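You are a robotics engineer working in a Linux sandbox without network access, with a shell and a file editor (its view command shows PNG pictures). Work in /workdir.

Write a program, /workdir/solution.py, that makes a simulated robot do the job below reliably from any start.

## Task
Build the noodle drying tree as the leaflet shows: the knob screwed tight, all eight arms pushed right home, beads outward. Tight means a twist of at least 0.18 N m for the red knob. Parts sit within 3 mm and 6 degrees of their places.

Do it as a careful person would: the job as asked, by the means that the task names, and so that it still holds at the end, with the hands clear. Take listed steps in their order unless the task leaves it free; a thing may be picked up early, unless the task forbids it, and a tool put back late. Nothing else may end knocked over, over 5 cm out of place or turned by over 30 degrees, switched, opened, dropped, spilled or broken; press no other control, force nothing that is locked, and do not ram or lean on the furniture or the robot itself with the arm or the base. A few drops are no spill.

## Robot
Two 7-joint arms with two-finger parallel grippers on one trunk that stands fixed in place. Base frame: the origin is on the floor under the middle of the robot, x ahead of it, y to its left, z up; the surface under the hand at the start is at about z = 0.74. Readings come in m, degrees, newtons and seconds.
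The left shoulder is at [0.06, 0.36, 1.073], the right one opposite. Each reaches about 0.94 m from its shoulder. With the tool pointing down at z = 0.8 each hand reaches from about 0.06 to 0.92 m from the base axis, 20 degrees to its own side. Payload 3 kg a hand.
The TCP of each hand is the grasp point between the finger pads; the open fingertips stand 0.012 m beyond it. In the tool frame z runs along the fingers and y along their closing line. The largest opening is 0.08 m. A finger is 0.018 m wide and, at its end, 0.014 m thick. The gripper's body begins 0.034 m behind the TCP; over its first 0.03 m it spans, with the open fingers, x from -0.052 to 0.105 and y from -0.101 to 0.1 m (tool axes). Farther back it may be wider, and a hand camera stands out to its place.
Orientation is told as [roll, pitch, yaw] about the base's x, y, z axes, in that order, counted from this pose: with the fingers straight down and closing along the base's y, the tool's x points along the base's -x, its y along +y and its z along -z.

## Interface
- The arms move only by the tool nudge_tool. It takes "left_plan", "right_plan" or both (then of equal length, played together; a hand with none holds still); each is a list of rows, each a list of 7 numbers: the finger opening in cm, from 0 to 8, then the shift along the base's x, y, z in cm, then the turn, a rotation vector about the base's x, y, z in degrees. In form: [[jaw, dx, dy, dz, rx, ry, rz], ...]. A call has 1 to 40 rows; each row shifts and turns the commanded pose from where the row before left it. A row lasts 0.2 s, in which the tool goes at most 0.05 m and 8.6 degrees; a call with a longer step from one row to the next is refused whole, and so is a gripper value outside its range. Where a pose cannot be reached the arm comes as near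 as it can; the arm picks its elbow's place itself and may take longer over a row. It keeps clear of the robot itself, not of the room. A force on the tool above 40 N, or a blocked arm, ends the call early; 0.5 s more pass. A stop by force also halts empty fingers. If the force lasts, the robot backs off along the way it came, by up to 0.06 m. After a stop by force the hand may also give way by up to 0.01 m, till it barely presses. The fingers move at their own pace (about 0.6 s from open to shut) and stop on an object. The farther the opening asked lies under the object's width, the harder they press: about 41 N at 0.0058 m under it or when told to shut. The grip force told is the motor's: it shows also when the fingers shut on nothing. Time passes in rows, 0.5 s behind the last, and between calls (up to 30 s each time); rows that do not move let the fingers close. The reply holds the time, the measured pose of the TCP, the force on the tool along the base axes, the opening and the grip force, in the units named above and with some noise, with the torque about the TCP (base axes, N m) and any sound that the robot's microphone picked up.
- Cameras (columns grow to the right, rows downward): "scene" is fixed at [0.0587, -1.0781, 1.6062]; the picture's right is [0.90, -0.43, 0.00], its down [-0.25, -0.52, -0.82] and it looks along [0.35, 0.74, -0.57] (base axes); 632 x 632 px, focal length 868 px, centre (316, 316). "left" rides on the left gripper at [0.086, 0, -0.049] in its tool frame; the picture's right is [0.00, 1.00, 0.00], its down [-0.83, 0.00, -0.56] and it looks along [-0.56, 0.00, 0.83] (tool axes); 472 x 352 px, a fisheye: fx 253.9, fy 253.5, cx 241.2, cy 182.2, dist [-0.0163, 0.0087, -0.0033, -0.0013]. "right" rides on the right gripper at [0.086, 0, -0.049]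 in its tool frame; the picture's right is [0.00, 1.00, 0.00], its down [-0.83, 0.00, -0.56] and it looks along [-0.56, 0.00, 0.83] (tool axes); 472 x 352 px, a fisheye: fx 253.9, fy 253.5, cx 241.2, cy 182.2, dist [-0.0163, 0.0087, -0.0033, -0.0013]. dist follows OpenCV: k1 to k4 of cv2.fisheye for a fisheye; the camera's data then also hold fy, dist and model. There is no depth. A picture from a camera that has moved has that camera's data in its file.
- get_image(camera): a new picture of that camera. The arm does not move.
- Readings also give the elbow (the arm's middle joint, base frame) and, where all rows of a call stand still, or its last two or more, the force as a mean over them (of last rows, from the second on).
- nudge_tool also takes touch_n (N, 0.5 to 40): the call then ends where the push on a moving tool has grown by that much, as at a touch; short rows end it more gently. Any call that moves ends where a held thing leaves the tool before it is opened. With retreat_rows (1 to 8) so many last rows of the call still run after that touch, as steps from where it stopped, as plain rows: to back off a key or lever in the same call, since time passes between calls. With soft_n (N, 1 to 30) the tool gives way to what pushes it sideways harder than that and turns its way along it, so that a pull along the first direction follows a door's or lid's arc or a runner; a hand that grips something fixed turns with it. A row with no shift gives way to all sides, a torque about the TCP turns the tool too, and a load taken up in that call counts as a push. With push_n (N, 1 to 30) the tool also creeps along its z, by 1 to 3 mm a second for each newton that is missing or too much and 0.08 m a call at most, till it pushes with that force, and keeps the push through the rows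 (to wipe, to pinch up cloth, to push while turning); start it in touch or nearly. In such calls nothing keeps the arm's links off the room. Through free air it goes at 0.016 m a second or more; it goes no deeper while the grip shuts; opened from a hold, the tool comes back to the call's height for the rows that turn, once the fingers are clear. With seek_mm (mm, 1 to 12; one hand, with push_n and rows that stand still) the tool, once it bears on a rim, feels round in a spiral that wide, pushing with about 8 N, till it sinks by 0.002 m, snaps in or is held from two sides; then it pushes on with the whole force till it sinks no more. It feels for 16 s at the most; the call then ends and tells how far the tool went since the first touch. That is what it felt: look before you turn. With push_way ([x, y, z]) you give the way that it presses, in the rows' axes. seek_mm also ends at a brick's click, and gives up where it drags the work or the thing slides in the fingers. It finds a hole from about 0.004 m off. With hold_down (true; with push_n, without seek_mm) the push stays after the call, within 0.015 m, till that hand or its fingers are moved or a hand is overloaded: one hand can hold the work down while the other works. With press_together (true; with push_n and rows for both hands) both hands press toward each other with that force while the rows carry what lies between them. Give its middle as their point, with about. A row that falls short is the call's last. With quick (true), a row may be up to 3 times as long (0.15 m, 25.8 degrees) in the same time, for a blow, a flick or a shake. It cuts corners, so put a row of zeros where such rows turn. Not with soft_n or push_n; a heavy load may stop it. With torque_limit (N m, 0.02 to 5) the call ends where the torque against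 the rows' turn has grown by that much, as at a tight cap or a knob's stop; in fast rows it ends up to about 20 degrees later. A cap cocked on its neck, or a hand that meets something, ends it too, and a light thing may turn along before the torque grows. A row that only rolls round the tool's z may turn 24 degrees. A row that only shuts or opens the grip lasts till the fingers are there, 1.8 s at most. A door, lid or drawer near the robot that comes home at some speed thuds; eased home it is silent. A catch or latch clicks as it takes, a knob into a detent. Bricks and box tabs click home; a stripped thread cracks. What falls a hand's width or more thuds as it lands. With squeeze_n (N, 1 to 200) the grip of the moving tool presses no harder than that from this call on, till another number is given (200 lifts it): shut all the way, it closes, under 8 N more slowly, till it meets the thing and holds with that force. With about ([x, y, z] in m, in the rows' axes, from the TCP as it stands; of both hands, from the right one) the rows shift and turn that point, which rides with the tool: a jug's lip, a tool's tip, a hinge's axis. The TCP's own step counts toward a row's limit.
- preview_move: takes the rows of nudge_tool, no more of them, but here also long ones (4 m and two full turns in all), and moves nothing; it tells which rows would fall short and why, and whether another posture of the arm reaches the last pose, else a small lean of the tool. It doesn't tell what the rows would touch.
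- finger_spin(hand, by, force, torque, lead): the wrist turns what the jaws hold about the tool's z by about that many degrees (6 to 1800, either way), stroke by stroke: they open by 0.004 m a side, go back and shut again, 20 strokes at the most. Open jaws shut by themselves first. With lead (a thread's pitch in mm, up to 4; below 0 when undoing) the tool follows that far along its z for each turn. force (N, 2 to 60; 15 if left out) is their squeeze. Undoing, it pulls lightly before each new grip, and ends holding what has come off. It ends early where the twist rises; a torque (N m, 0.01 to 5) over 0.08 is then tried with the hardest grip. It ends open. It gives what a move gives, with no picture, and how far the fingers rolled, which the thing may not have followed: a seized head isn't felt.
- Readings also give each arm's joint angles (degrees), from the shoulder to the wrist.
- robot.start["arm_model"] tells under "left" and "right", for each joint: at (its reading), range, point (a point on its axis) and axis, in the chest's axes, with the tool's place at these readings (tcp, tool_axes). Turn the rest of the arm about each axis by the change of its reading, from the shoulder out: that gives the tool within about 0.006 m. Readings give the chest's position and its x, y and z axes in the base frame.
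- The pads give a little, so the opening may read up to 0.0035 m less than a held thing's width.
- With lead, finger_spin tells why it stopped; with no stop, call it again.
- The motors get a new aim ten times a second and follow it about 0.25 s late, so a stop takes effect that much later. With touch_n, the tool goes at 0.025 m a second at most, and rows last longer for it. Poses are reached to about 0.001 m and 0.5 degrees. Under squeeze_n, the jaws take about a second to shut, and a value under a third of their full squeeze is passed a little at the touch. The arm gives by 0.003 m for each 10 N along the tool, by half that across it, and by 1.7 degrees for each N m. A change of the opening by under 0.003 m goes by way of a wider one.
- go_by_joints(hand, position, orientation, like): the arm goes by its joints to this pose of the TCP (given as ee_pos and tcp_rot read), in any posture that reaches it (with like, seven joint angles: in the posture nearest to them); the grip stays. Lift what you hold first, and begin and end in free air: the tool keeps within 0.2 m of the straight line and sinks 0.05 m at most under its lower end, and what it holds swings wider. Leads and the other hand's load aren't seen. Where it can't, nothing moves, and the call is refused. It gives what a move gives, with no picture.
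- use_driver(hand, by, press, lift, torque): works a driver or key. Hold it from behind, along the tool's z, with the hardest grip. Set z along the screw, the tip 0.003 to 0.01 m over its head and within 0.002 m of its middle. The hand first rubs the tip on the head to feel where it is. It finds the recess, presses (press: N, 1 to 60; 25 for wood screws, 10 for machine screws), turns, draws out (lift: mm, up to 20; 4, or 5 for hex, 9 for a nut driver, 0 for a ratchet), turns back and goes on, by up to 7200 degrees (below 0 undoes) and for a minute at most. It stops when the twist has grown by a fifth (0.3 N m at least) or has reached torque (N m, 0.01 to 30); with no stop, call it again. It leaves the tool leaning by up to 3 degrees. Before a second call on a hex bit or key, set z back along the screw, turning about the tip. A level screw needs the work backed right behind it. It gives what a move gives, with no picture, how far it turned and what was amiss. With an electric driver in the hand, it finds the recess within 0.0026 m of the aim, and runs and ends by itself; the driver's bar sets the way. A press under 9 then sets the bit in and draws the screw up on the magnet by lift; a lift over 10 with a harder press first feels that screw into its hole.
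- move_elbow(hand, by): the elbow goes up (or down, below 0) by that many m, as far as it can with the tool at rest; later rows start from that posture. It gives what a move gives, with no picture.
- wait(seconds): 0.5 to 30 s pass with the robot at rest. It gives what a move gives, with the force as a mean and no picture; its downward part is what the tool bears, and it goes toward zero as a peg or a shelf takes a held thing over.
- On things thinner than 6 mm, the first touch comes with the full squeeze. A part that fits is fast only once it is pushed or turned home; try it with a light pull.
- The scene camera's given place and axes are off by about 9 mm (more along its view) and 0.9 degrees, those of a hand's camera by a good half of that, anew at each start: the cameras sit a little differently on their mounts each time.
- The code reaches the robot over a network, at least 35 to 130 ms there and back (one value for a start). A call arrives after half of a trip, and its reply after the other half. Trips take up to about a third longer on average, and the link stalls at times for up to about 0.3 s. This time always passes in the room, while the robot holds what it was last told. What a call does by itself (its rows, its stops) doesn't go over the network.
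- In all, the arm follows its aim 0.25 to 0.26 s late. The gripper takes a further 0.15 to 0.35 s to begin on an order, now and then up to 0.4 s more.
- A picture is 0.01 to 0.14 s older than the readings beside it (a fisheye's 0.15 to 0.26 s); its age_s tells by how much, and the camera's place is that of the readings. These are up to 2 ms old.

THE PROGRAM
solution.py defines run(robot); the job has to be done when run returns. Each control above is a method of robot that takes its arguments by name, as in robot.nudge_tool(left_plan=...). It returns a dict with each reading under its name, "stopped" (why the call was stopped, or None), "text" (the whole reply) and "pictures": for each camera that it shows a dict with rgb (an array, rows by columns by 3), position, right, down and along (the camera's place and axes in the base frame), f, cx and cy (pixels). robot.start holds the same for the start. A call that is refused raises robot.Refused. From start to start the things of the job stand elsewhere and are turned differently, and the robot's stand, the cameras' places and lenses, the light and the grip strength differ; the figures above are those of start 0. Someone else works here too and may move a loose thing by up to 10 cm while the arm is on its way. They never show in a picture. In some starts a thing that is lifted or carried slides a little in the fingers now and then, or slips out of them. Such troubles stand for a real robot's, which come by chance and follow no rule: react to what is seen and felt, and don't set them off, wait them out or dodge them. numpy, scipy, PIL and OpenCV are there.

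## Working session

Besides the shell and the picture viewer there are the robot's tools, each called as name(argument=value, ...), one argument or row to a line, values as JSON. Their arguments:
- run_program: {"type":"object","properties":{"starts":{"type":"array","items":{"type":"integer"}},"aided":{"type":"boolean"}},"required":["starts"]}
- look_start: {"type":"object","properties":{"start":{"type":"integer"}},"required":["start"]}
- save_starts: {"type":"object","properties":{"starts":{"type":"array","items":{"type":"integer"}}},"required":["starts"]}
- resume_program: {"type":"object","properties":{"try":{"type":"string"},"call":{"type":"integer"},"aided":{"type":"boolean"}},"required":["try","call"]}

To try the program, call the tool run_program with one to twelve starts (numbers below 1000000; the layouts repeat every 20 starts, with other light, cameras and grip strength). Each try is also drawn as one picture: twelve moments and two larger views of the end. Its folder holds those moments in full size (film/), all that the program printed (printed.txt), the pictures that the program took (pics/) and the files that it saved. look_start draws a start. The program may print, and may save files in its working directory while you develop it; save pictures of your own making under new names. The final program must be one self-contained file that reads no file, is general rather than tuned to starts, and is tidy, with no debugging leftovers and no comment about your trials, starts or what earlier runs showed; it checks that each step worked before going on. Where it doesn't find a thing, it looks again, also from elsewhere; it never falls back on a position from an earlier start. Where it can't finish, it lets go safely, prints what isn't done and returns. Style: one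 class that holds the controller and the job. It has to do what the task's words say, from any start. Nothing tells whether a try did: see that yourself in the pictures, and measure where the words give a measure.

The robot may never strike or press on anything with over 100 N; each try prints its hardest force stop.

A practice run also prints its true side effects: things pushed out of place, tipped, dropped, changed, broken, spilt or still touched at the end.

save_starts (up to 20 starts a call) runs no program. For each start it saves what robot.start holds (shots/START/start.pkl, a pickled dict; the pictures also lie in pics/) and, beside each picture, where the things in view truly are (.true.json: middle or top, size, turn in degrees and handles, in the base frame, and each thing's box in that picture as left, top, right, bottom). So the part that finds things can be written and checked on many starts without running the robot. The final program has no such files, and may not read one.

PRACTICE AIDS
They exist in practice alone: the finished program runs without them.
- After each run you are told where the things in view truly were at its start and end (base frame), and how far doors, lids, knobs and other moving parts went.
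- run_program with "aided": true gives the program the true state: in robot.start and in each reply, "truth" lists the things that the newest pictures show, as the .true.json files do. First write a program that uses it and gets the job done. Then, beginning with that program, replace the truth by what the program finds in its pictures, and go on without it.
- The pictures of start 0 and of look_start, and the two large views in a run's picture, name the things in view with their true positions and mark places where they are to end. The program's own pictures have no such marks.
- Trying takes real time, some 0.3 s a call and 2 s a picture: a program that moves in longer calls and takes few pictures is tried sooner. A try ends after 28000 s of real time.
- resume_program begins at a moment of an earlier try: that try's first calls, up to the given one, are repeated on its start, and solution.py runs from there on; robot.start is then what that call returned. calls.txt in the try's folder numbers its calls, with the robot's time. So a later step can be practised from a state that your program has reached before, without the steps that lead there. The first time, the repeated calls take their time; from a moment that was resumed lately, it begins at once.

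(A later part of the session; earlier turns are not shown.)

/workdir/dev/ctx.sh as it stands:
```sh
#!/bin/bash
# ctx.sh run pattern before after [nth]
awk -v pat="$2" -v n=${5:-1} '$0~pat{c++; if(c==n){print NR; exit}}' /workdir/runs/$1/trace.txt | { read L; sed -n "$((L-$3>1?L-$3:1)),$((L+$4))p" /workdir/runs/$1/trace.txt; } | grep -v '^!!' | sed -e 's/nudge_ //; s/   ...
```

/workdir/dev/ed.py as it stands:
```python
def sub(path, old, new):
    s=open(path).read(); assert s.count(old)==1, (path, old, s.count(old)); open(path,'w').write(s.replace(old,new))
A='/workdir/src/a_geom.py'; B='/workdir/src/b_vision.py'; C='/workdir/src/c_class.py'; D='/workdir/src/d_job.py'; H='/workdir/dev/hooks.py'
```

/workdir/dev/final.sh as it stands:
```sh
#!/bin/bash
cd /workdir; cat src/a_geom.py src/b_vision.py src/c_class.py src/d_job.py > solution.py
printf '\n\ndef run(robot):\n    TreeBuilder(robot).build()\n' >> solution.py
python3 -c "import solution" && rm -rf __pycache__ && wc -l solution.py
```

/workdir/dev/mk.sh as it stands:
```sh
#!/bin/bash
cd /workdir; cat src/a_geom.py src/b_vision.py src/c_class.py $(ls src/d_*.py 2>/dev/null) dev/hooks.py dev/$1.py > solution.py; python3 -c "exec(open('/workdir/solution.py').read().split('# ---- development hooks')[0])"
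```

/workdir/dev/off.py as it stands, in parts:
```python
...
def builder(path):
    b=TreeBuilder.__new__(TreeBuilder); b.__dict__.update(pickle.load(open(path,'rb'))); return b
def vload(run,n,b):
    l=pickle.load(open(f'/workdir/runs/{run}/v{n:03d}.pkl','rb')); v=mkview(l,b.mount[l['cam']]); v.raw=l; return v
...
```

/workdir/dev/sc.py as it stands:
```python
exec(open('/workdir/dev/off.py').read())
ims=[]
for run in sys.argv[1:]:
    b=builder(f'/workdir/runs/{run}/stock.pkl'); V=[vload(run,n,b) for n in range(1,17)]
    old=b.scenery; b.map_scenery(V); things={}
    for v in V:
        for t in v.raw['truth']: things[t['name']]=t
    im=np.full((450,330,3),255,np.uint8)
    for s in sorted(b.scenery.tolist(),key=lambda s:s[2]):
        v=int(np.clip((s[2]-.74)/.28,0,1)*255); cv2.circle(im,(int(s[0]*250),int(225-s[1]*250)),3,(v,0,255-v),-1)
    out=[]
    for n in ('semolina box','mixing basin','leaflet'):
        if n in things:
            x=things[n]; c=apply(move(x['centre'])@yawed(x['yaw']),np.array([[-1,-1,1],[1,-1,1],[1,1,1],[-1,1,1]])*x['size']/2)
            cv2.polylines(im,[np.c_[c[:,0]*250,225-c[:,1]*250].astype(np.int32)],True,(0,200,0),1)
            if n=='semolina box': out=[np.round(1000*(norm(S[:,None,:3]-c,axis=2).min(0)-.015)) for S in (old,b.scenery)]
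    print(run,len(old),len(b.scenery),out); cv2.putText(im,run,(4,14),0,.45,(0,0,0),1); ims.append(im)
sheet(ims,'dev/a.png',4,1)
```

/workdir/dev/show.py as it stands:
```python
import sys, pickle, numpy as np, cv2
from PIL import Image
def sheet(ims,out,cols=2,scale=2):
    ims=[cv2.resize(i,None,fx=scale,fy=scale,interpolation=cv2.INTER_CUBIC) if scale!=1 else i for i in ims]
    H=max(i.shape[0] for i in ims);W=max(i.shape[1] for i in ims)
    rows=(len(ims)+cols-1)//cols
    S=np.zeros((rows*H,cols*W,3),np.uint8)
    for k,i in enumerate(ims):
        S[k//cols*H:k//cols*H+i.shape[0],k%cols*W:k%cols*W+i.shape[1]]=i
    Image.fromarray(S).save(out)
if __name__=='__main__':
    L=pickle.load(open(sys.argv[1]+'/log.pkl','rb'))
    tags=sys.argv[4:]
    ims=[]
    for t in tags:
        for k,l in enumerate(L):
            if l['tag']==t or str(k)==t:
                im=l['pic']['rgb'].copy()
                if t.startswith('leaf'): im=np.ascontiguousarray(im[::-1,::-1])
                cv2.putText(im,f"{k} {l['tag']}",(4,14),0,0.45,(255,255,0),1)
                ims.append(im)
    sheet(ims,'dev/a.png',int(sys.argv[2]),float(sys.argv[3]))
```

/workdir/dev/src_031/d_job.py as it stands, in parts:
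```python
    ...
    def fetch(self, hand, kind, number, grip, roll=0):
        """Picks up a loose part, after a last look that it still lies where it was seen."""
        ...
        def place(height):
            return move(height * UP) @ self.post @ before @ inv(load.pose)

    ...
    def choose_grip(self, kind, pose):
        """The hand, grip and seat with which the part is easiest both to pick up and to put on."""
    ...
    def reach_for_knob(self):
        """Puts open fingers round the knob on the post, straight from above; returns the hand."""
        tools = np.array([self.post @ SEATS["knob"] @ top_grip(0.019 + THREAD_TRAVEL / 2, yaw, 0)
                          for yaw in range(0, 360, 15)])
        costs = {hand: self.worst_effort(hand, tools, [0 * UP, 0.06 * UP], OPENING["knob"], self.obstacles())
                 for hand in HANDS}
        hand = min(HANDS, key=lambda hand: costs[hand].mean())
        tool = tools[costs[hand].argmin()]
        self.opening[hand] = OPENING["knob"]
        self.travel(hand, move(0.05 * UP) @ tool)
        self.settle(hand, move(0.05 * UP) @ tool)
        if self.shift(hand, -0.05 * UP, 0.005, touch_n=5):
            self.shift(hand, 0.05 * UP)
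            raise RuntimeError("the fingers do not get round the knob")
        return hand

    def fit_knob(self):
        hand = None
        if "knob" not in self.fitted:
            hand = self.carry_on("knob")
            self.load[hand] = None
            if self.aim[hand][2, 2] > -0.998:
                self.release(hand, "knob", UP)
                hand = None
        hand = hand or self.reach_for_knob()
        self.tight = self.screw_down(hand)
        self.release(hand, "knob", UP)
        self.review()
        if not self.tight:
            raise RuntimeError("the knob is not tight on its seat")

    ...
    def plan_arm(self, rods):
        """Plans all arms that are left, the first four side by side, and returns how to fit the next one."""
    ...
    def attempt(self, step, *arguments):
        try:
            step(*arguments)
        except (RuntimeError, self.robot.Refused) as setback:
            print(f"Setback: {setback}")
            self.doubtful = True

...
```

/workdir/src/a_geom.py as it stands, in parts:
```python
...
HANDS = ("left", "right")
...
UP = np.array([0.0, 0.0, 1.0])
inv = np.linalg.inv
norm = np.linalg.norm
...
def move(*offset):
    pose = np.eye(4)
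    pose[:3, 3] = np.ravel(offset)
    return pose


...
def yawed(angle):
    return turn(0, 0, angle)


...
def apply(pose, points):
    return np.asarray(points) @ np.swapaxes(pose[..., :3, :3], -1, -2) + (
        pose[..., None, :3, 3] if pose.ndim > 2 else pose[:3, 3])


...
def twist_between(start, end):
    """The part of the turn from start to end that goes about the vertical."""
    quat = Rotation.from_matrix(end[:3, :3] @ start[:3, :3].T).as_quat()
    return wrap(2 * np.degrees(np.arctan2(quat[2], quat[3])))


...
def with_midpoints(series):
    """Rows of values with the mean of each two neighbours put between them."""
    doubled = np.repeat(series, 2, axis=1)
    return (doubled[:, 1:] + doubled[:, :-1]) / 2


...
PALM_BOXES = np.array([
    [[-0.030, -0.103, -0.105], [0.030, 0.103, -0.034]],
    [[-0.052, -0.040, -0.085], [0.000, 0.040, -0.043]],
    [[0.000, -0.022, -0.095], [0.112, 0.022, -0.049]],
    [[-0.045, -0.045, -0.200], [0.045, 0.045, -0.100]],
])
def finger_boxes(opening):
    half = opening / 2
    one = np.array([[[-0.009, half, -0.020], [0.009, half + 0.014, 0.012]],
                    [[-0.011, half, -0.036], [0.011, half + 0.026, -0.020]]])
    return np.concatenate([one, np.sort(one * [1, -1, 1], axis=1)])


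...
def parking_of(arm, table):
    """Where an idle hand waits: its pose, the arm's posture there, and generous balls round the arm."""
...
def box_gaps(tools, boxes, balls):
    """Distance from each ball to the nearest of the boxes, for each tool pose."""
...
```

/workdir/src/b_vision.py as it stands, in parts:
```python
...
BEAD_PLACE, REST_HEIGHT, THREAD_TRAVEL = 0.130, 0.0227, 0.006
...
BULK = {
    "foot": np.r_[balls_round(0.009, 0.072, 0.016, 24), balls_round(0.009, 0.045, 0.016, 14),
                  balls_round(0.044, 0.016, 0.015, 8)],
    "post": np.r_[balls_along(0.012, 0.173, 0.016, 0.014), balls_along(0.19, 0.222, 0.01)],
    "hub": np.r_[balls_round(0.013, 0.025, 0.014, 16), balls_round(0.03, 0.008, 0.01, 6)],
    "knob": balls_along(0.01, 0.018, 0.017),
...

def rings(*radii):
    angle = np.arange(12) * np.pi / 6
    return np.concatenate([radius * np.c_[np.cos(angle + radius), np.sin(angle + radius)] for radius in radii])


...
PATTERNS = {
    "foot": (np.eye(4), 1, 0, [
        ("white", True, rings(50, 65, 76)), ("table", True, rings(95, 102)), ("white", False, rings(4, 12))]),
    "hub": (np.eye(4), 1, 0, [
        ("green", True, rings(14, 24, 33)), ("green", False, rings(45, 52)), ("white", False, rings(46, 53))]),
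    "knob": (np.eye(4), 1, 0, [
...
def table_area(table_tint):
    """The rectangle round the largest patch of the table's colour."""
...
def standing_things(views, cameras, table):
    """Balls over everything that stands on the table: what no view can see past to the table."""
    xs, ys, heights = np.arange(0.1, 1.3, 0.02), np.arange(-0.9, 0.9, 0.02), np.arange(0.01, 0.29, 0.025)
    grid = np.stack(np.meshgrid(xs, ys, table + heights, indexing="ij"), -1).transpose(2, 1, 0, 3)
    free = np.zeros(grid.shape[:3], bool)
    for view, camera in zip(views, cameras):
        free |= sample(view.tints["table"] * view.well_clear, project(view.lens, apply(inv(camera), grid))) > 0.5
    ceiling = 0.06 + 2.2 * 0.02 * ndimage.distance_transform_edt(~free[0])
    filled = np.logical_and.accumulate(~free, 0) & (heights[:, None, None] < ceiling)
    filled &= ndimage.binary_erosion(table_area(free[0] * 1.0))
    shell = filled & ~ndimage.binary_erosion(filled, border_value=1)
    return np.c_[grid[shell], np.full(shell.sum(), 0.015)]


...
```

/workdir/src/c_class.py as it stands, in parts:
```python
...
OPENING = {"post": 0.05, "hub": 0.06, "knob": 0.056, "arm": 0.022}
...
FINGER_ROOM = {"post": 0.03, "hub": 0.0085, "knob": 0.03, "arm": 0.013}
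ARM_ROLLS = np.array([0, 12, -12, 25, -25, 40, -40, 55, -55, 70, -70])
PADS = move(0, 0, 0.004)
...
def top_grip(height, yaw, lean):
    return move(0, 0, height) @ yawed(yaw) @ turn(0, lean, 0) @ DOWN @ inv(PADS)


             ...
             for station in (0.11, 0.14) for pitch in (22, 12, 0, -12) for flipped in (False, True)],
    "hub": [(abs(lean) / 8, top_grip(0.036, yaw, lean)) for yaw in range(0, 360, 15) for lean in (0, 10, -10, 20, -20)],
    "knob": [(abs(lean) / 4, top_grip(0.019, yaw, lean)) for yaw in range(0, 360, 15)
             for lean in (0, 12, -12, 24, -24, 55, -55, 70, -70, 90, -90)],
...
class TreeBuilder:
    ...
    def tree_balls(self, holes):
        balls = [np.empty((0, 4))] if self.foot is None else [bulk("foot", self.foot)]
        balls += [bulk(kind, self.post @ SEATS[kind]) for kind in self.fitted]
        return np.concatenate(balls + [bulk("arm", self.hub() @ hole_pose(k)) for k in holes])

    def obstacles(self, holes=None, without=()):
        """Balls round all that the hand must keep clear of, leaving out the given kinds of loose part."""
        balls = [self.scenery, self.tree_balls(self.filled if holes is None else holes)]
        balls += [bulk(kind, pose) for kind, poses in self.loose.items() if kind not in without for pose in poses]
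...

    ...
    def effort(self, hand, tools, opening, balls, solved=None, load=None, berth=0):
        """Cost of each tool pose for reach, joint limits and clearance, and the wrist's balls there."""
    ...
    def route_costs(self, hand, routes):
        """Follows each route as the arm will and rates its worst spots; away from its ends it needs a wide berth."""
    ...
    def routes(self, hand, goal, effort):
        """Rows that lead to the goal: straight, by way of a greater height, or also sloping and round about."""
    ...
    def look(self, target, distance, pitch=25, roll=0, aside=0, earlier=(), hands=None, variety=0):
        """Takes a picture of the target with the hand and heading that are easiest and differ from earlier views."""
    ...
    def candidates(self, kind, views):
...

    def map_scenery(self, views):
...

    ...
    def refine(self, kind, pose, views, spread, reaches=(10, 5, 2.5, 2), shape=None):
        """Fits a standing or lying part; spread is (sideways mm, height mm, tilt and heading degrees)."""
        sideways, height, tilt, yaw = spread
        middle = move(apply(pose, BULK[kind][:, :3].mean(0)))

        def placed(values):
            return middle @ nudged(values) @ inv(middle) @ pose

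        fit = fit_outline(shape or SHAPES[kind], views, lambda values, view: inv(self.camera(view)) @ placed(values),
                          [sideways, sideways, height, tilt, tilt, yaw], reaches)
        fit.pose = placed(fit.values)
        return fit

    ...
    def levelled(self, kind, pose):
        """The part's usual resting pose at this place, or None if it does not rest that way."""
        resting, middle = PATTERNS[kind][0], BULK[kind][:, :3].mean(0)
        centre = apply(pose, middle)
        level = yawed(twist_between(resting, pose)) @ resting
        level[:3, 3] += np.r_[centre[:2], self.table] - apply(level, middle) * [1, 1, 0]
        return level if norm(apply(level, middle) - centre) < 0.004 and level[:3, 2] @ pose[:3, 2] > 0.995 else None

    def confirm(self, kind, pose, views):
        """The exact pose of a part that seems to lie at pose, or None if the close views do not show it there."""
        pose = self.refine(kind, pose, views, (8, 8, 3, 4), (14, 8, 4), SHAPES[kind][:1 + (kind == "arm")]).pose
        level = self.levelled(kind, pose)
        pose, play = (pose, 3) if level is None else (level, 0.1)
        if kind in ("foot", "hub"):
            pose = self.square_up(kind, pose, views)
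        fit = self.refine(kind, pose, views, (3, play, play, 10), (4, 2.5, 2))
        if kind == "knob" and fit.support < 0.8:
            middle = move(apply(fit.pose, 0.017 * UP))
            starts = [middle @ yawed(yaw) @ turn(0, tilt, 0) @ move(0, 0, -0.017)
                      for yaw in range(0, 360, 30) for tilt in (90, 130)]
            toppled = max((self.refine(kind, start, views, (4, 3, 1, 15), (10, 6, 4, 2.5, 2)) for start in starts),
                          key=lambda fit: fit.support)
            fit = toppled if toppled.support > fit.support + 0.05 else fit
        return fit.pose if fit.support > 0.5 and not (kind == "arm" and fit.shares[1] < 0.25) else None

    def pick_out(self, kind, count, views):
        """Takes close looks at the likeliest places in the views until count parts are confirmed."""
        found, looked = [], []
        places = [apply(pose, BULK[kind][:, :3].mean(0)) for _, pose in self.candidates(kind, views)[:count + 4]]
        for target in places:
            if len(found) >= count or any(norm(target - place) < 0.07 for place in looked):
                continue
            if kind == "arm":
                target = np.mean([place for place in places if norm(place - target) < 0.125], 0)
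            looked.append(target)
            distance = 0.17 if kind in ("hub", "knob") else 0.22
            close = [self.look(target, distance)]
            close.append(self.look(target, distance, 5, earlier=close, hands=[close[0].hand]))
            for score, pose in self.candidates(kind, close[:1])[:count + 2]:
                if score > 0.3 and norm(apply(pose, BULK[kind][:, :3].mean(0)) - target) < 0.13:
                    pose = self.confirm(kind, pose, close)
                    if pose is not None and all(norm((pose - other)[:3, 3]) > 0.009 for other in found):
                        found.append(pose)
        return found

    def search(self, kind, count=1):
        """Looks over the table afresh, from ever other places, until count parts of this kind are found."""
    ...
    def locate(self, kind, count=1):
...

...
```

View /workdir/dev/a.png

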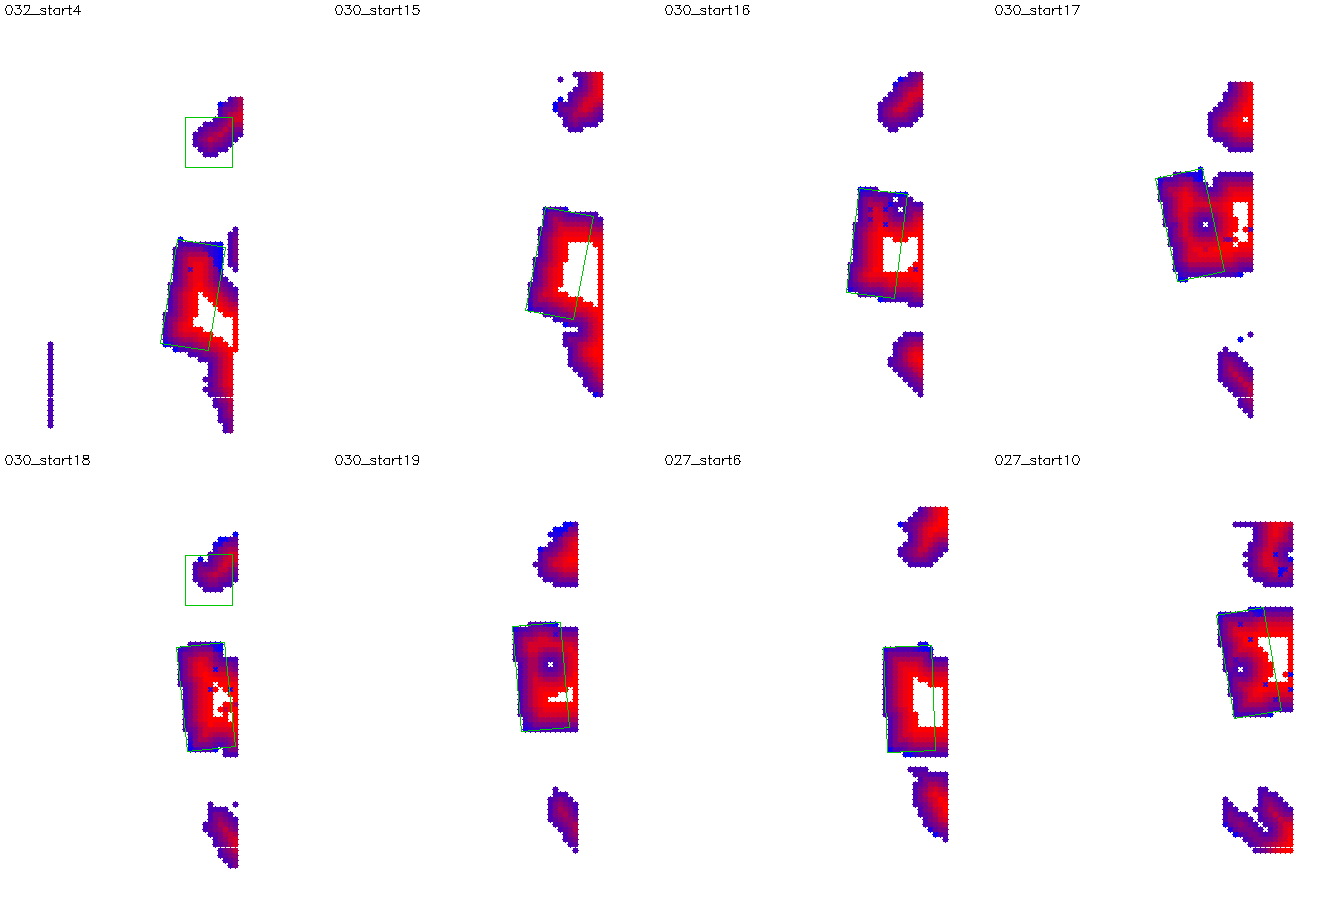

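```bash
cd /workdir; cat > /tmp/e.py <<'E'
import sys; sys.path.insert(0,'/workdir/dev')
from ed import *
sub(B,"filled &= ndimage.binary_erosion(table_area(free[0] * 1.0))","filled &= ndimage.binary_erosion(table_area(free[0] * 1.0), iterations=2)")
sub(C,'''        if kind == "knob" and fit.support < 0.8:''','''        if kind == "knob" and (level is None or fit.support < 0.8):''')
sub(C,"for tilt in (90, 130)]","for tilt in (90, 130, 175)]")
sub(C,'''    def pick_out(self, kind, count, views):''','''    def inspect(self, kind, target, found):
        """Looks closely at a place from two sides, and adds the parts that are confirmed there to found."""
        distance = 0.17 if kind in ("hub", "knob") else 0.22
        close = [self.look(target, distance)]
        close.append(self.look(target, distance, 5, earlier=close, hands=[close[0].hand]))
        for score, pose in self.candidates(kind, close[:1])[:10]:
            if score > 0.3 and norm(middle_of(kind, pose) - target) < 0.13:
                pose = self.confirm(kind, pose, close)
                if pose is not None and all(norm(middle_of(kind, pose) - middle_of(kind, other)) > 0.009
                                            for other in found):
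                    found.append(pose)

    def pick_out(self, kind, count, views):''')
sub(C,'''        found, looked = [], []
        places = [apply(pose, BULK[kind][:, :3].mean(0)) for _, pose in self.candidates(kind, views)[:count + 4]]
''','''        found, looked, tall = [], [], self.scenery[self.scenery[:, 2] > self.table + 0.08]
        places = [middle_of(kind, pose) for _, pose in self.candidates(kind, views)]
        places = [place for place in places if norm(tall[:, :2] - place[:2], axis=1).min(initial=1) > 0.03][:count + 4]
''')
sub(C,'''            distance = 0.17 if kind in ("hub", "knob") else 0.22
            close = [self.look(target, distance)]
            close.append(self.look(target, distance, 5, earlier=close, hands=[close[0].hand]))
            for score, pose in self.candidates(kind, close[:1])[:count + 2]:
                if score > 0.3 and norm(apply(pose, BULK[kind][:, :3].mean(0)) - target) < 0.13:
                    pose = self.confirm(kind, pose, close)
                    if pose is not None and all(norm((pose - other)[:3, 3]) > 0.009 for other in found):
                        found.append(pose)
''','''            self.attempt(self.inspect, kind, target, found)
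''')
sub(C,"middle = move(apply(pose, BULK[kind][:, :3].mean(0)))","middle = move(middle_of(kind, pose))")
sub(C,'''        resting, middle = PATTERNS[kind][0], BULK[kind][:, :3].mean(0)
        centre = apply(pose, middle)
        level = yawed(twist_between(resting, pose)) @ resting
        level[:3, 3] += np.r_[centre[:2], self.table] - apply(level, middle) * [1, 1, 0]
        return level if norm(apply(level, middle) - centre) < 0.004 and level[:3, 2] @ pose[:3, 2] > 0.995 else None
''','''        resting, middle = PATTERNS[kind][0], middle_of(kind, pose)
        level = yawed(twist_between(resting, pose)) @ resting
        level[:3, 3] += np.r_[middle[:2], self.table] - middle_of(kind, level) * [1, 1, 0]
        return level if norm(middle_of(kind, level) - middle) < 0.004 and level[:3, 2] @ pose[:3, 2] > 0.995 else None
''')
sub(B,'''def rings(*radii):''','''def middle_of(kind, pose):
    return apply(pose, BULK[kind][:, :3].mean(0))


def rings(*radii):''')
sub(D,'''    def fit_knob(self):
        hand = None
        if "knob" not in self.fitted:
''','''    def tip_knob(self, pose):
        """Picks up a knob that stands on its head, to put it back on its side, from where it can be stood up."""
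        body, balls = move(apply(pose, KNOB_GRIP * UP)), self.obstacles(without=["knob"])
        picks, puts = (np.array([body @ top_grip(0, yaw, lean) for yaw in range(0, 360, 15)]) for lean in (50, -20))
        costs = np.array([sum(self.effort(hand, tools, OPENING["knob"], balls)[0] for tools in (picks, puts))
                          for hand in HANDS])
        side, number = np.unravel_index(costs.argmin(), costs.shape)
        self.fetch(HANDS[side], "knob", 0, inv(pose) @ picks[number])
        self.load[HANDS[side]].home = puts[number] @ inv(picks[number]) @ pose

    def fit_knob(self):
        hand = None
        if "knob" not in self.fitted:
            if self.locate("knob")[0][2, 2] < -0.85:
                return self.tip_knob(self.loose["knob"][0])
''')
sub(D,"top_grip(0.019 + THREAD_TRAVEL / 2, yaw, 0)","top_grip(KNOB_GRIP + THREAD_TRAVEL / 2, yaw, 0)")
sub(C,"top_grip(0.019, yaw, lean)","top_grip(KNOB_GRIP, yaw, lean)")
sub(C,"top_grip(0.036, yaw, lean)) for yaw in range(0, 360, 15) for lean in (0, 10, -10, 20, -20)],","top_grip(HUB_GRIP, yaw, lean)) for yaw in range(0, 360, 15)\n            for lean in (0, 10, -10, 20, -20)],")
sub(C,"ARM_ROLLS = np.array(","HUB_GRIP, KNOB_GRIP = 0.036, 0.019\nARM_ROLLS = np.array(")
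E
python3 /tmp/e.py; cat > dev/kn.py <<'E'
exec(open('/workdir/dev/off.py').read())
import re
for run in sys.argv[1:]:
    b=builder(f'/workdir/runs/{run}/stock.pkl'); L=open(f'/workdir/runs/{run}/trace.txt').read().split('\n'); pics=[]; c=0
    for i,l in enumerate(L):
        m=re.search(r'picture (\d+)',l)
        if m: pics.append(int(m[1]))
        if l.startswith('candidates knob') and i+1<len(L) and L[i+1].startswith('refine knob'):
            c+=1
            if c>5: break
            V=[vload(run,n,b) for n in pics[-2:]]; t=[t for v in V for t in v.raw['truth'] if 'knob' in t['name']]
            C_=b.candidates('knob',V[:1]); t0=time.time(); p=b.confirm('knob',C_[0][1],V)
            print(run,pics[-2:],'true',t and (t[0]['tilt'],t[0]['centre']),'found',None if p is None else (round(np.degrees(np.arccos(min(1,p[2,2])))),np.round(1000*apply(p,.017*UP),1)),f'{time.time()-t0:.1f}s')
E
python3 dev/kn.py 032_start19 032_start4 029_start13 029_start4 029_start14
```

```text
032_start19 [17, 18] true (0, [0.717, -0.399, 0.757]) found (0, array([ 717.4, -398.9,  756.7])) 0.0s
032_start19 [46, 47] true (172, [0.752, -0.374, 0.756]) found (175, array([ 751.3, -374.5,  756.6])) 0.7s
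032_start19 [55, 56] true (172, [0.752, -0.374, 0.756]) found (175, array([ 751.4, -374.5,  757. ])) 0.7s
032_start19 [64, 65] true (172, [0.752, -0.374, 0.756]) found (175, array([ 751.6, -374.5,  756.6])) 0.7s
032_start19 [73, 74] true (172, [0.752, -0.374, 0.756]) found (175, array([ 751.5, -374.7,  757.1])) 0.7s
032_start4 [17, 18] true (0, [0.295, -0.53, 0.757]) found (0, array([ 294.5, -530.1,  756.5])) 0.0s
032_start4 [55, 56] true (0, [0.295, -0.53, 0.757]) found (0, array([ 294.8, -530. ,  756.5])) 0.0s
032_start4 [64, 65] true (90, [0.282, -0.553, 0.756]) found (90, array([ 281.6, -553.3,  756.5])) 0.7s
029_start13 [17, 18] true (0, [0.76, -0.444, 0.757]) found (0, array([ 759.8, -443.5,  756.8])) 0.0s
029_start13 [64, 65] true (0, [0.704, -0.393, 0.757]) found (0, array([ 703.8, -393.3,  756.8])) 0.0s
029_start13 [73, 74] true (131, [0.747, -0.421, 0.758]) found (130, array([ 747., -421.,  758.])) 0.7s
029_start13 [82, 83] true (131, [0.747, -0.421, 0.758]) found (130, array([ 747. , -421.1,  757.9])) 0.7s
029_start13 [92, 93] true (90, [0.749, -0.426, 0.756]) found (90, array([ 749. , -426.1,  756.3])) 0.7s
029_start4 [17, 18] true (0, [0.295, -0.53, 0.757]) found (0, array([ 294.6, -529.9,  756.6])) 0.0s
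029_start14 [17, 18] true (0, [0.515, -0.363, 0.757]) found (0, array([ 515.4, -363.6,  756.4])) 0.0s
029_start14 [64, 65] true (90, [0.455, -0.392, 0.756]) found (90, array([ 454.5, -391.6,  756.5])) 0.7s
```

```bash
cd /workdir; cat > /tmp/a.py <<'E'
exec(open('/workdir/dev/off.py').read())
b=builder('/workdir/runs/032_start4/step0529.pkl'); b.state=pickle.load(open('/workdir/runs/032_start4/step0529.pkl.state','rb'))
b.aim['left']=b.parking['left'].pose
plan=b.plan_arm(b.loose['arm'])
goal=move(.06*UP)@b.loose['arm'][plan.rod]@yawed(plan.roll)@plan.grip; b.opening['right']=.022; tb=b.tree_balls(b.filled)
for e in (0,1,2,3):
    t=time.time(); R=b.routes('right',goal,e); w,c=b.route_costs('right',R); k=c.argmin(); r=with_midpoints(with_midpoints(R[k][None]))[0]
    print(e,len(R),w[k].round(1),c[k].round(1),len(R[k]),'least gap',(1000*box_gaps(r,np.r_[PALM_BOXES,finger_boxes(.022)],tb).min()).round(),f'{time.time()-t:.1f}s', w[:5])
E
python3 /tmp/a.py; dev/mk.sh r2
```

```text
0 1 96.2 72.0 20 least gap -12.0 0.0s [96.19]
1 5 5.9 4.6 25 least gap 18.0 0.0s [ 5.96  5.88 19.1  19.21 30.92]
2 18 0.0 0.4 27 least gap 70.0 0.2s [ 5.96 43.09  4.72  5.88 41.42]
3 36 0.0 0.4 27 least gap 70.0 1.4s [ 5.96 49.81 43.09 81.71  4.72]
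```

run_program(
  starts=[24,26,28,30,33,45],
  aided=true,
)

```text
start 24: the program ran to its end; ended at 1220 s after 627 calls; force stops 0; side effects: none; picture: runs/033_start24/film.png
truly, at the start (base frame, m): marble foot middle [0.325, -0.161, 0.767], turned -165.0 degrees; square post middle [0.657, 0.083, 0.752], turned 59.0 degrees; green hub middle [0.542, -0.271, 0.759], turned 109.0 degrees; drying arm middle [0.339, 0.225, 0.763], turned -79.0 degrees; drying arm middle [0.347, 0.186, 0.763], turned -79.0 degrees; drying arm middle [0.354, 0.149, 0.763], turned -79.0 degrees; drying arm middle [0.362, 0.111, 0.763], turned -79.0 degrees; drying arm middle [0.338, -0.342, 0.763], turned -108.0 degrees; drying arm middle [0.326, -0.38, 0.763], turned -108.0 degrees; drying arm middle [0.315, -0.416, 0.763], turned -108.0 degrees; drying arm middle [0.304, -0.451, 0.763], turned -108.0 degrees; red knob middle [0.295, -0.53, 0.757], turned -179.0 degrees; notched rest middle [0.326, -0.399, 0.751], turned -108.0 degrees; notched rest middle [0.356, 0.169, 0.751], turned -79.0 degrees; leaflet middle [0.772, -0.281, 0.873], turned -99.0 degrees; mixing basin middle [0.835, 0.33, 0.783], turned -90.0 degrees
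truly, at the end (base frame, m): marble foot middle [0.325, -0.161, 0.767], turned -165.0 degrees; square post middle [0.325, -0.161, 0.88], turned -165.0 degrees; green hub middle [0.325, -0.161, 0.969], turned 105.0 degrees; drying arm middle [0.253, -0.12, 0.961], turned 60.0 degrees; drying arm middle [0.367, -0.09, 0.961], turned -32.0 degrees; drying arm middle [0.397, -0.203, 0.961], turned -121.0 degrees; drying arm middle [0.245, -0.185, 0.961], turned 104.0 degrees; drying arm middle [0.406, -0.14, 0.961], turned -75.0 degrees; drying arm middle [0.345, -0.242, 0.961], turned -167.0 degrees; drying arm middle [0.302, -0.081, 0.961], turned 16.0 degrees; drying arm middle [0.285, -0.235, 0.961], turned 164.0 degrees; red knob middle [0.325, -0.161, 1.005], turned 177.0 degrees; notched rest middle [0.326, -0.4, 0.751], turned -108.0 degrees
The drying tree is built.
#322 the arm does not sit in the fingers as it should

start 26: the program ran to its end; ended at 1407 s after 771 calls; force stops 0; side effects: none; picture: runs/033_start26/film.png
truly, at the start (base frame, m): marble foot middle [0.74, 0.014, 0.767], turned 51.0 degrees; square post middle [0.81, 0.291, 0.752], turned 58.0 degrees; green hub middle [0.524, -0.003, 0.759], turned 135.0 degrees; drying arm middle [0.637, 0.357, 0.763], turned -108.0 degrees; drying arm middle [0.624, 0.319, 0.763], turned -108.0 degrees; drying arm middle [0.613, 0.283, 0.763], turned -108.0 degrees; drying arm middle [0.601, 0.247, 0.763], turned -108.0 degrees; drying arm middle [0.512, -0.214, 0.763], turned -82.0 degrees; drying arm middle [0.517, -0.254, 0.763], turned -82.0 degrees; drying arm middle [0.523, -0.291, 0.763], turned -82.0 degrees; drying arm middle [0.528, -0.327, 0.763], turned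 -82.0 degrees; red knob middle [0.6, -0.404, 0.757], turned 51.0 degrees; notched rest middle [0.526, -0.271, 0.751], turned -82.0 degrees; notched rest middle [0.625, 0.3, 0.751], turned -108.0 degrees
truly, at the end (base frame, m): marble foot middle [0.74, 0.014, 0.767], turned 51.0 degrees; square post middle [0.74, 0.014, 0.88], turned 51.0 degrees; green hub middle [0.741, 0.014, 0.969], turned -128.0 degrees; drying arm middle [0.794, 0.078, 0.961], turned -39.0 degrees; drying arm middle [0.688, -0.051, 0.961], turned 140.0 degrees; drying arm middle [0.658, 0.005, 0.961], turned 96.0 degrees; drying arm middle [0.731, 0.097, 0.961], turned 6.0 degrees; drying arm middle [0.824, 0.022, 0.961], turned -84.0 degrees; drying arm middle [0.805, -0.039, 0.961], turned -134.0 degrees; drying arm middle [0.75, -0.069, 0.961], turned -174.0 degrees; drying arm middle [0.676, 0.066, 0.961], turned 52.0 degrees; red knob middle [0.74, 0.014, 1.005], turned 5.0 degrees
The drying tree is built.
#172 the hub slipped out of the fingers | #219 the hub slipped out of the fingers | #517 the arm does not go onto its seat

start 28: the program ran to its end; ended at 1007 s after 494 calls; force stops 0; side effects: none; picture: runs/033_start28/film.png
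truly, at the start (base frame, m): marble foot middle [0.415, -0.014, 0.767], turned 40.0 degrees; square post middle [0.491, 0.309, 0.752], turned 89.0 degrees; green hub middle [0.676, -0.325, 0.759], turned 40.0 degrees; drying arm middle [0.378, 0.291, 0.763], turned -114.0 degrees; drying arm middle [0.362, 0.254, 0.763], turned -114.0 degrees; drying arm middle [0.346, 0.22, 0.763], turned -114.0 degrees; drying arm middle [0.331, 0.185, 0.763], turned -114.0 degrees; drying arm middle [0.414, -0.199, 0.763], turned -56.0 degrees; drying arm middle [0.436, -0.232, 0.763], turned -56.0 degrees; drying arm middle [0.457, -0.264, 0.763], turned -56.0 degrees; drying arm middle [0.478, -0.294, 0.763], turned -56.0 degrees; red knob middle [0.337, -0.446, 0.757], turned -139.0 degrees; notched rest middle [0.451, -0.244, 0.751], turned -56.0 degrees; leaflet middle [0.721, 0.103, 0.873], turned -92.0 degrees; notched rest middle [0.36, 0.235, 0.751], turned -114.0 degrees; mixing basin middle [0.835, 0.48, 0.783], turned -90.0 degrees
truly, at the end (base frame, m): marble foot middle [0.415, -0.014, 0.767], turned 40.0 degrees; square post middle [0.415, -0.014, 0.88], turned -140.0 degrees; green hub middle [0.415, -0.014, 0.969], turned 40.0 degrees; drying arm middle [0.408, -0.097, 0.961], turned 175.0 degrees; drying arm middle [0.481, 0.038, 0.961], turned -53.0 degrees; drying arm middle [0.424, 0.069, 0.961], turned -7.0 degrees; drying arm middle [0.498, -0.023, 0.961], turned -96.0 degrees; drying arm middle [0.363, 0.051, 0.961], turned 39.0 degrees; drying arm middle [0.333, -0.005, 0.961], turned 83.0 degrees; drying arm middle [0.351, -0.067, 0.961], turned 129.0 degrees; drying arm middle [0.468, -0.078, 0.961], turned -140.0 degrees; red knob middle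 [0.415, -0.014, 1.005], turned -114.0 degrees
The drying tree is built.

start 30: the program ran to its end; ended at 778 s after 440 calls; force stops 0; side effects: none; picture: runs/033_start30/film.png
truly, at the start (base frame, m): marble foot middle [0.755, -0.096, 0.767], turned -84.0 degrees; square post middle [0.817, 0.129, 0.752], turned 100.0 degrees; green hub middle [0.847, -0.302, 0.759], turned 76.0 degrees; drying arm middle [0.657, 0.311, 0.763], turned -91.0 degrees; drying arm middle [0.656, 0.271, 0.763], turned -91.0 degrees; drying arm middle [0.656, 0.233, 0.763], turned -91.0 degrees; drying arm middle [0.655, 0.195, 0.763], turned -91.0 degrees; drying arm middle [0.683, -0.298, 0.763], turned -81.0 degrees; drying arm middle [0.689, -0.338, 0.763], turned -81.0 degrees; drying arm middle [0.695, -0.375, 0.763], turned -81.0 degrees; drying arm middle [0.701, -0.411, 0.763], turned -81.0 degrees; red knob middle [0.682, -0.497, 0.757], turned -74.0 degrees; notched rest middle [0.662, 0.253, 0.751], turned -91.0 degrees; notched rest middle [0.698, -0.355, 0.751], turned -81.0 degrees
truly, at the end (base frame, m): marble foot middle [0.755, -0.096, 0.767], turned -84.0 degrees; square post middle [0.817, 0.129, 0.752], turned 100.0 degrees; green hub middle [0.847, -0.302, 0.759], turned 76.0 degrees; drying arm middle [0.657, 0.311, 0.763], turned -91.0 degrees; drying arm middle [0.656, 0.271, 0.763], turned -91.0 degrees; drying arm middle [0.656, 0.233, 0.763], turned -91.0 degrees; drying arm middle [0.655, 0.195, 0.763], turned -91.0 degrees; drying arm middle [0.683, -0.298, 0.763], turned -81.0 degrees; drying arm middle [0.689, -0.338, 0.763], turned -81.0 degrees; drying arm middle [0.695, -0.375, 0.763], turned -81.0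 degrees; drying arm middle [0.701, -0.411, 0.763], turned -81.0 degrees; red knob middle [0.682, -0.497, 0.757], turned -74.0 degrees; notched rest middle [0.662, 0.253, 0.751], turned -91.0 degrees; leaflet middle [1.036, 0.047, 0.873], turned -80.0 degrees; mixing basin middle [1.085, 0.43, 0.783], turned -90.0 degrees
GAVE UP ['the post is not on', 'the hub is not on', 'the knob is not on', 'the knob is not tight', '8 of the arms are not in', 'the tree is not checked']
#142 there is no room to pick up the post this way | #194 there is no room to pick up the post this way | #243 there is no room to pick up the post this way | #291 there is no room to pick up the post this way | #342 there is no room to pick up the post this way | #392 there is no room to pick up the post this way | #440 there is no room to pick up the post this way

start 33: the program ran to its end; ended at 1047 s after 537 calls; force stops 0; side effects: none; picture: runs/033_start33/film.png
truly, at the start (base frame, m): marble foot middle [0.595, -0.109, 0.767], turned 45.0 degrees; square post middle [0.642, 0.132, 0.752], turned 127.0 degrees; green hub middle [0.487, -0.491, 0.759], turned -102.0 degrees; drying arm middle [0.382, 0.296, 0.763], turned -81.0 degrees; drying arm middle [0.388, 0.257, 0.763], turned -81.0 degrees; drying arm middle [0.393, 0.219, 0.763], turned -81.0 degrees; drying arm middle [0.399, 0.182, 0.763], turned -81.0 degrees; drying arm middle [0.489, -0.272, 0.763], turned -90.0 degrees; drying arm middle [0.489, -0.312, 0.763], turned -90.0 degrees; drying arm middle [0.489, -0.35, 0.763], turned -90.0 degrees; drying arm middle [0.489, -0.386, 0.763], turned -90.0 degrees; red knob middle [0.76, -0.444, 0.757], turned 178.0 degrees; notched rest middle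 [0.495, -0.33, 0.751], turned -90.0 degrees; notched rest middle [0.396, 0.24, 0.751], turned -81.0 degrees; leaflet middle [0.891, -0.011, 0.873], turned -107.0 degrees; mixing basin middle [0.935, 0.43, 0.783], turned -90.0 degrees
truly, at the end (base frame, m): marble foot middle [0.595, -0.109, 0.767], turned 45.0 degrees; square post middle [0.596, -0.109, 0.88], turned -135.0 degrees; green hub middle [0.595, -0.109, 0.969], turned -135.0 degrees; drying arm middle [0.678, -0.109, 0.961], turned -90.0 degrees; drying arm middle [0.536, -0.167, 0.961], turned 134.0 degrees; drying arm middle [0.512, -0.109, 0.961], turned 90.0 degrees; drying arm middle [0.654, -0.05, 0.961], turned -46.0 degrees; drying arm middle [0.595, -0.026, 0.961], turned 0.0 degrees; drying arm middle [0.595, -0.192, 0.961], turned 180.0 degrees; drying arm middle [0.537, -0.049, 0.961], turned 43.0 degrees; drying arm middle [0.654, -0.168, 0.961], turned -135.0 degrees; red knob middle [0.596, -0.109, 1.005], turned 116.0 degrees; notched rest middle [0.495, -0.33, 0.751], turned -90.0 degrees
The drying tree is built.

start 45: the program ran to its end; ended at 969 s after 490 calls; force stops 0; side effects: none; picture: runs/033_start45/film.png
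truly, at the start (base frame, m): marble foot middle [0.384, -0.083, 0.767], turned 102.0 degrees; square post middle [0.508, 0.333, 0.752], turned 65.0 degrees; green hub middle [0.587, -0.235, 0.759], turned 137.0 degrees; drying arm middle [0.343, 0.348, 0.763], turned -105.0 degrees; drying arm middle [0.333, 0.309, 0.763], turned -105.0 degrees; drying arm middle [0.323, 0.273, 0.763], turned -105.0 degrees; drying arm middle [0.314, 0.236, 0.763], turned -105.0 degrees; drying arm middle [0.314, -0.23, 0.763], turned -93.0 degrees; drying arm middle [0.312, -0.27, 0.763], turned -93.0 degrees; drying arm middle [0.31, -0.308, 0.763], turned -93.0 degrees; drying arm middle [0.308, -0.344, 0.763], turned -93.0 degrees; red knob middle [0.533, -0.396, 0.757], turned -149.0 degrees; leaflet middle [0.694, 0.084, 0.873], turned -92.0 degrees; notched rest middle [0.334, 0.29, 0.751], turned -105.0 degrees
truly, at the end (base frame, m): marble foot middle [0.384, -0.083, 0.767], turned 102.0 degrees; square post middle [0.383, -0.083, 0.88], turned 102.0 degrees; green hub middle [0.384, -0.083, 0.969], turned 102.0 degrees; drying arm middle [0.302, -0.099, 0.961], turned 101.0 degrees; drying arm middle [0.367, -0.002, 0.961], turned 11.0 degrees; drying arm middle [0.315, -0.037, 0.961], turned 55.0 degrees; drying arm middle [0.43, -0.014, 0.961], turned -35.0 degrees; drying arm middle [0.465, -0.066, 0.961], turned -78.0 degrees; drying arm middle [0.337, -0.152, 0.961], turned 146.0 degrees; drying arm middle [0.453, -0.128, 0.961], turned -123.0 degrees; drying arm middle [0.4, -0.165, 0.961], turned -168.0 degrees; red knob middle [0.383, -0.083, 1.005], turned -156.0 degrees; notched rest middle [0.334, 0.289, 0.751], turned -105.0 degrees
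The drying tree is built.
```

```bash
cd /workdir; dev/final.sh; Q=1 W=170 dev/ctx.sh 033_start30 "SETBACK" 9 0; echo; tail -32 runs/033_start24/trace.txt | grep -E "see_arm|picture" | cut -c1-200 | tail -10; echo; W=170 dev/ctx.sh 033_start24 "SETBACK" 12 0; echo;  W=170 dev/ctx.sh 033_start26 "SETBACK" 5 0 1;  W=170 dev/ctx.sh 033_start26 "SETBACK" 5 0 2; python3 dev/sc.py 033_start30 033_start26 033_start24 033_start33
```

```text
1643 solution.py
 #137 t256 r n17 p[ 358.4 -502.1 1140.4] F[1.0, 0.2, -0.2] w0.0798 q[-43 -44 14 146 10 77 -35] 
 #138 t258 go_by_ r n0 p[ 359.9 -499.4 1139.7] F[0.0, -0.1, 0.6] w0.0798 q[-17 -42 -6 146 -4 76 -21] 
unwind right 
route_costs l n10 worst 5.4 cost 6.4 
route_costs l n36 worst 5.3 cost 6.1 
 #140 t264 l n19 p[818.2 132.7 818.1] F[0.3, 0.0, -0.3] w0.0499 q[ 7 63 12 60 0 53 112] 
 #142 picture 29 left 
refine post sup 0.99 sh[0.99] sc 0.10 d[ 0.04 0.29 0.02 -0.02 -0. -0. ] [797.8 242.5 751.9]z[ 0.17 -0.99 0. ]x-115.2 
SETBACK RuntimeError('there is no room to pick up the post this way') ['fit_upright', 'carry_on', 'fetch']

  #621 picture 99 right  TRUE hub [ 325. -161.] 105.0 3:-0.1/2 1:-0.5/2 7:0.4/2 4:0.5/2 0:0.7/2 6:0.4/2 2:0.2/2 5:1.1/2
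  #625 picture 100 right  TRUE hub [ 325. -161.] 105.0 3:-0.1/2 1:-0.5/2 7:0.4/2 4:0.5/2 0:0.7/2 6:0.4/2 2:0.2/2 5:1.1/2
see_arm 0 rel [-0.04 -0.32 -1.02] [1.35 1.8 ] (0.2s)
see_arm 1 rel [-0.03 -0.27 -0.63] [1.65 1.8 ] (0.2s)
see_arm 2 rel [-0.02 -0.14 -0.4 ] [-0.25  1.8 ] (0.2s)
see_arm 3 rel [-0.01 -0.01 -0.04] [0.92 1.8 ] (0.2s)
see_arm 4 rel [-0.   -0.1   0.22] [-1.23  1.8 ] (0.2s)
see_arm 5 rel [ 0.02 -0.5   0.67] [-1.38  1.8 ] (0.2s)
see_arm 6 rel [-0.95  0.15  0.91] [2.74 3.2 ] (0.2s)
see_arm 7 rel [-0.02  0.08 -0.52] [1.5 1.8] (0.2s)

refine arm sup 0.85 sh[0.82 1. ] sc 0.37 d[-0.03 0.1 -0.01 -0. 0. -0.1 ] [278.8 172.3 762.3]z[ 0.98 0.19 -0. ]x101.1 
 #315 t669 r n8 p[359.3 187.8 794.2] F[0.9, -0.6, -0.5] w0.0222 {'tn': 6} 
 #316 t672 r n9 p[359.5 188.4 766.7] F[-0.1, 0.0, -0.5] w0.0222 {'tn': 3} 
 #317 t673 r n4 p[359.5 188.4 766.8] F[-0.3, 0.2, 0.1] w0.0092 
 #318 t675 r n7 p[359.7 188.1 806.6] F[0.0, 0.1, 0.8] w0.0092 
route_costs r n10 worst 8.2 cost 11.5 
route_costs r n42 worst 8.2 cost 11.5 
route_costs r n84 worst 3.9 cost 4.4 
 #320 t692 r n31 p[ 261.4 -278.4 1040.8] F[0.3, -0.3, 0.1] w0.0092 
 #322 picture 50 right arm [11.19 -0.48 8.14] tilt 90 TH [ 325. -161.] 105.0 0:-0.3/2
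measure_load arm n46 first sup 0.35 sh[0.35 nan] sc inf change [-0. 0. 0.][-0. -0. -0.]
SETBACK RuntimeError('the arm does not sit in the fingers as it should') ['fit_arm', 'line_up', '_measure_load', 'measure_load']

 #168 t247 l n9 p[523.6 -3.5 780.6] F[0.9, -0.7, 0.3] w0.0596 {'tn': 3} 
 #169 t248 l n4 p[523.6 -3.5 780.6] F[0.0, 0.6, -0.2] w0.0328 
 #170 t250 l n7 p[523.1 -3.6 819.2] F[0.4, 1.7, -1.3] w0.0328 
 #172 t253 l n20 p[534. -2.9 955.1] F[0.5, 0.3, 0.3] w0.0 row 8: the held thing left the tool {'heard': 'thud'}
SETBACK RuntimeError('the hub slipped out of the fingers') ['fit_upright', 'carry_on', 'line_up', 'travel', 'play', 'check_load']
 #215 t305 r n9 p[525. 1.2 780.7] F[1.3, 0.4, -0.4] w0.0602 {'tn': 3} 
 #216 t307 r n4 p[525.1 1.3 780.8] F[0.2, -0.3, -0.3] w0.033 
 #217 t309 r n7 p[525.9 2.4 820.4] F[-1.2, 0.3, -0.9] w0.033 
 #219 t312 r n21 p[ 566.2 2.2 1036.5] F[0.5, 0.0, -0.2] w0.0 row 12: the held thing left the tool {'heard': 'thud'}
SETBACK RuntimeError('the hub slipped out of the fingers') ['fit_upright', 'carry_on', 'line_up', 'travel', 'play', 'check_load']
033_start30 1234 1193 []
033_start26 1067 1118 []
033_start24 1037 1012 []
033_start33 952 942 []
```

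View /workdir/dev/a.png

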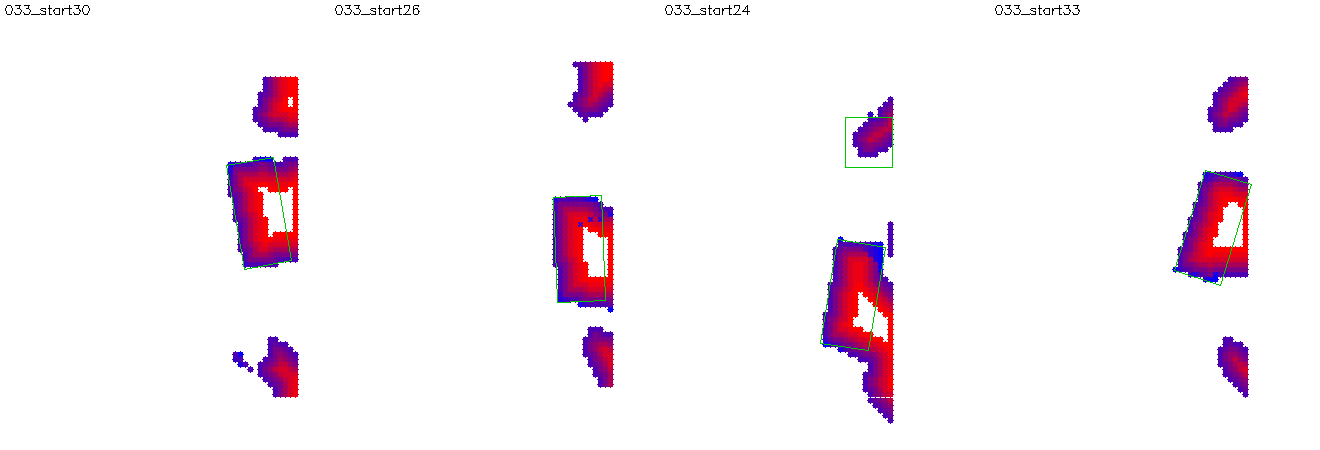

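```bash
cd /workdir; cat > /tmp/e.py <<'E'
import sys; sys.path.insert(0,'/workdir/dev')
from ed import *
sub(B,"ceiling = 0.06 + 2.2 * 0.02 *","ceiling = 0.035 + 2.4 * 0.02 *")
sub(B,"np.full(shell.sum(), 0.015)]","np.full(shell.sum(), 0.01)]")
sub(C,"self.scenery[:, 2] > self.table + 0.08]","self.scenery[:, 2] > self.table + 0.07]")
E
python3 /tmp/e.py; cat > dev/cl.py <<'E'
exec(open('/workdir/dev/off.py').read())
for f in sorted(glob.glob('/workdir/runs/0[23]*_start*/stock.pkl')):
    run=f.split('/')[-2]
    if run[:3] not in ('027','029','030','033','026'): continue
    b=builder(f); V=[vload(run,n,b) for n in range(1,17)]; old=b.scenery; b.map_scenery(V); b.tried=Counter()
    b.parking={h:parking_of(b.arms[h],b.table) for h in HANDS}
    x=[t for v in V for t in v.raw['truth'] if t['name']=='leaflet'][0]
    W=np.array([[u,s*0.0965*(1-h/.265),h-.1325] for u in np.arange(-.21,.211,.01) for s in (-1,1) for h in np.arange(0,.266,.01)])
    W=np.c_[apply(move(x['centre'])@yawed(x['yaw']),W),np.zeros(len(W))]; out=[]
    for kind in ('post','hub','knob'):
        p=b.loose[kind][0]; h,g,s=b.choose_grip(kind,p); T=np.array([p@g,move(.06*UP)@p@g])
        gaps=[np.round(1000*box_gaps(T,PALM_BOXES,S).min(1)).astype(int) for S in (W,old,b.scenery)]
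        if gaps[2].min()<40: out.append(f'{kind} true{gaps[0]} old{gaps[1]} new{gaps[2]}')
    if out: print(run,*out)
E
python3 dev/cl.py; cat dev/lv.py | head -12; python3 dev/lv.py 033_start24 50
```

```text
026_start10 post true[17 37] old[-14   5] new[-9 11]
026_start4 hub true[66 86] old[27 52] new[35 63]
026_start8 post true[47 67] old[31 33] new[36 49]
027_start10 post true[17 37] old[-14   5] new[-9 11]
027_start11 hub true[52 73] old[20 42] new[35 57] knob true[39 37] old[28 36] new[18 49]
027_start12 hub true[36 56] old[11 31] new[20 42]
027_start4 hub true[65 86] old[26 51] new[34 62]
027_start9 post true[35 46] old[27 44] new[32 52] hub true[31 50] old[18 42] new[23 49]
029_start4 hub true[66 86] old[26 52] new[35 63]
030_start15 knob true[52 72] old[30 40] new[35 56]
030_start17 post true[13 17] old[14 35] new[24 45]
030_start4 hub true[65 86] old[26 51] new[34 62]
033_start24 hub true[65 86] old[26 51] new[34 62]
033_start28 post true[47 67] old[31 34] new[36 50]
033_start30 post true[16 37] old[-15   5] new[-9 11]
033_start45 post true[23 44] old[ 6 25] new[11 38]
exec(open('/workdir/dev/off.py').read())
# usage: lv.py run nums... : in-hand overlays
run=sys.argv[1]; b=builder(f'runs/{run}/stock.pkl'); ims=[]
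import os
for n in map(int,sys.argv[2:]):
    v=vload(run,n,b); items=[]; c=inv(b.camera(v))
    if os.path.exists(f'runs/{run}/l{n:03d}.pkl'):
        L=pickle.load(open(f'runs/{run}/l{n:03d}.pkl','rb')); b.load[v.hand]=SimpleNamespace(kind=L['kind'],pose=L['pose'])
        try: b.measure_load(v)
        except RuntimeError as e: print(e)
        items=[(SHAPES[L['kind']],c@v.tool@b.load[v.hand].pose)]
        k=L['fitted'][:2][-1] if L['fitted'] else None
the arm does not sit in the fingers as it should
```

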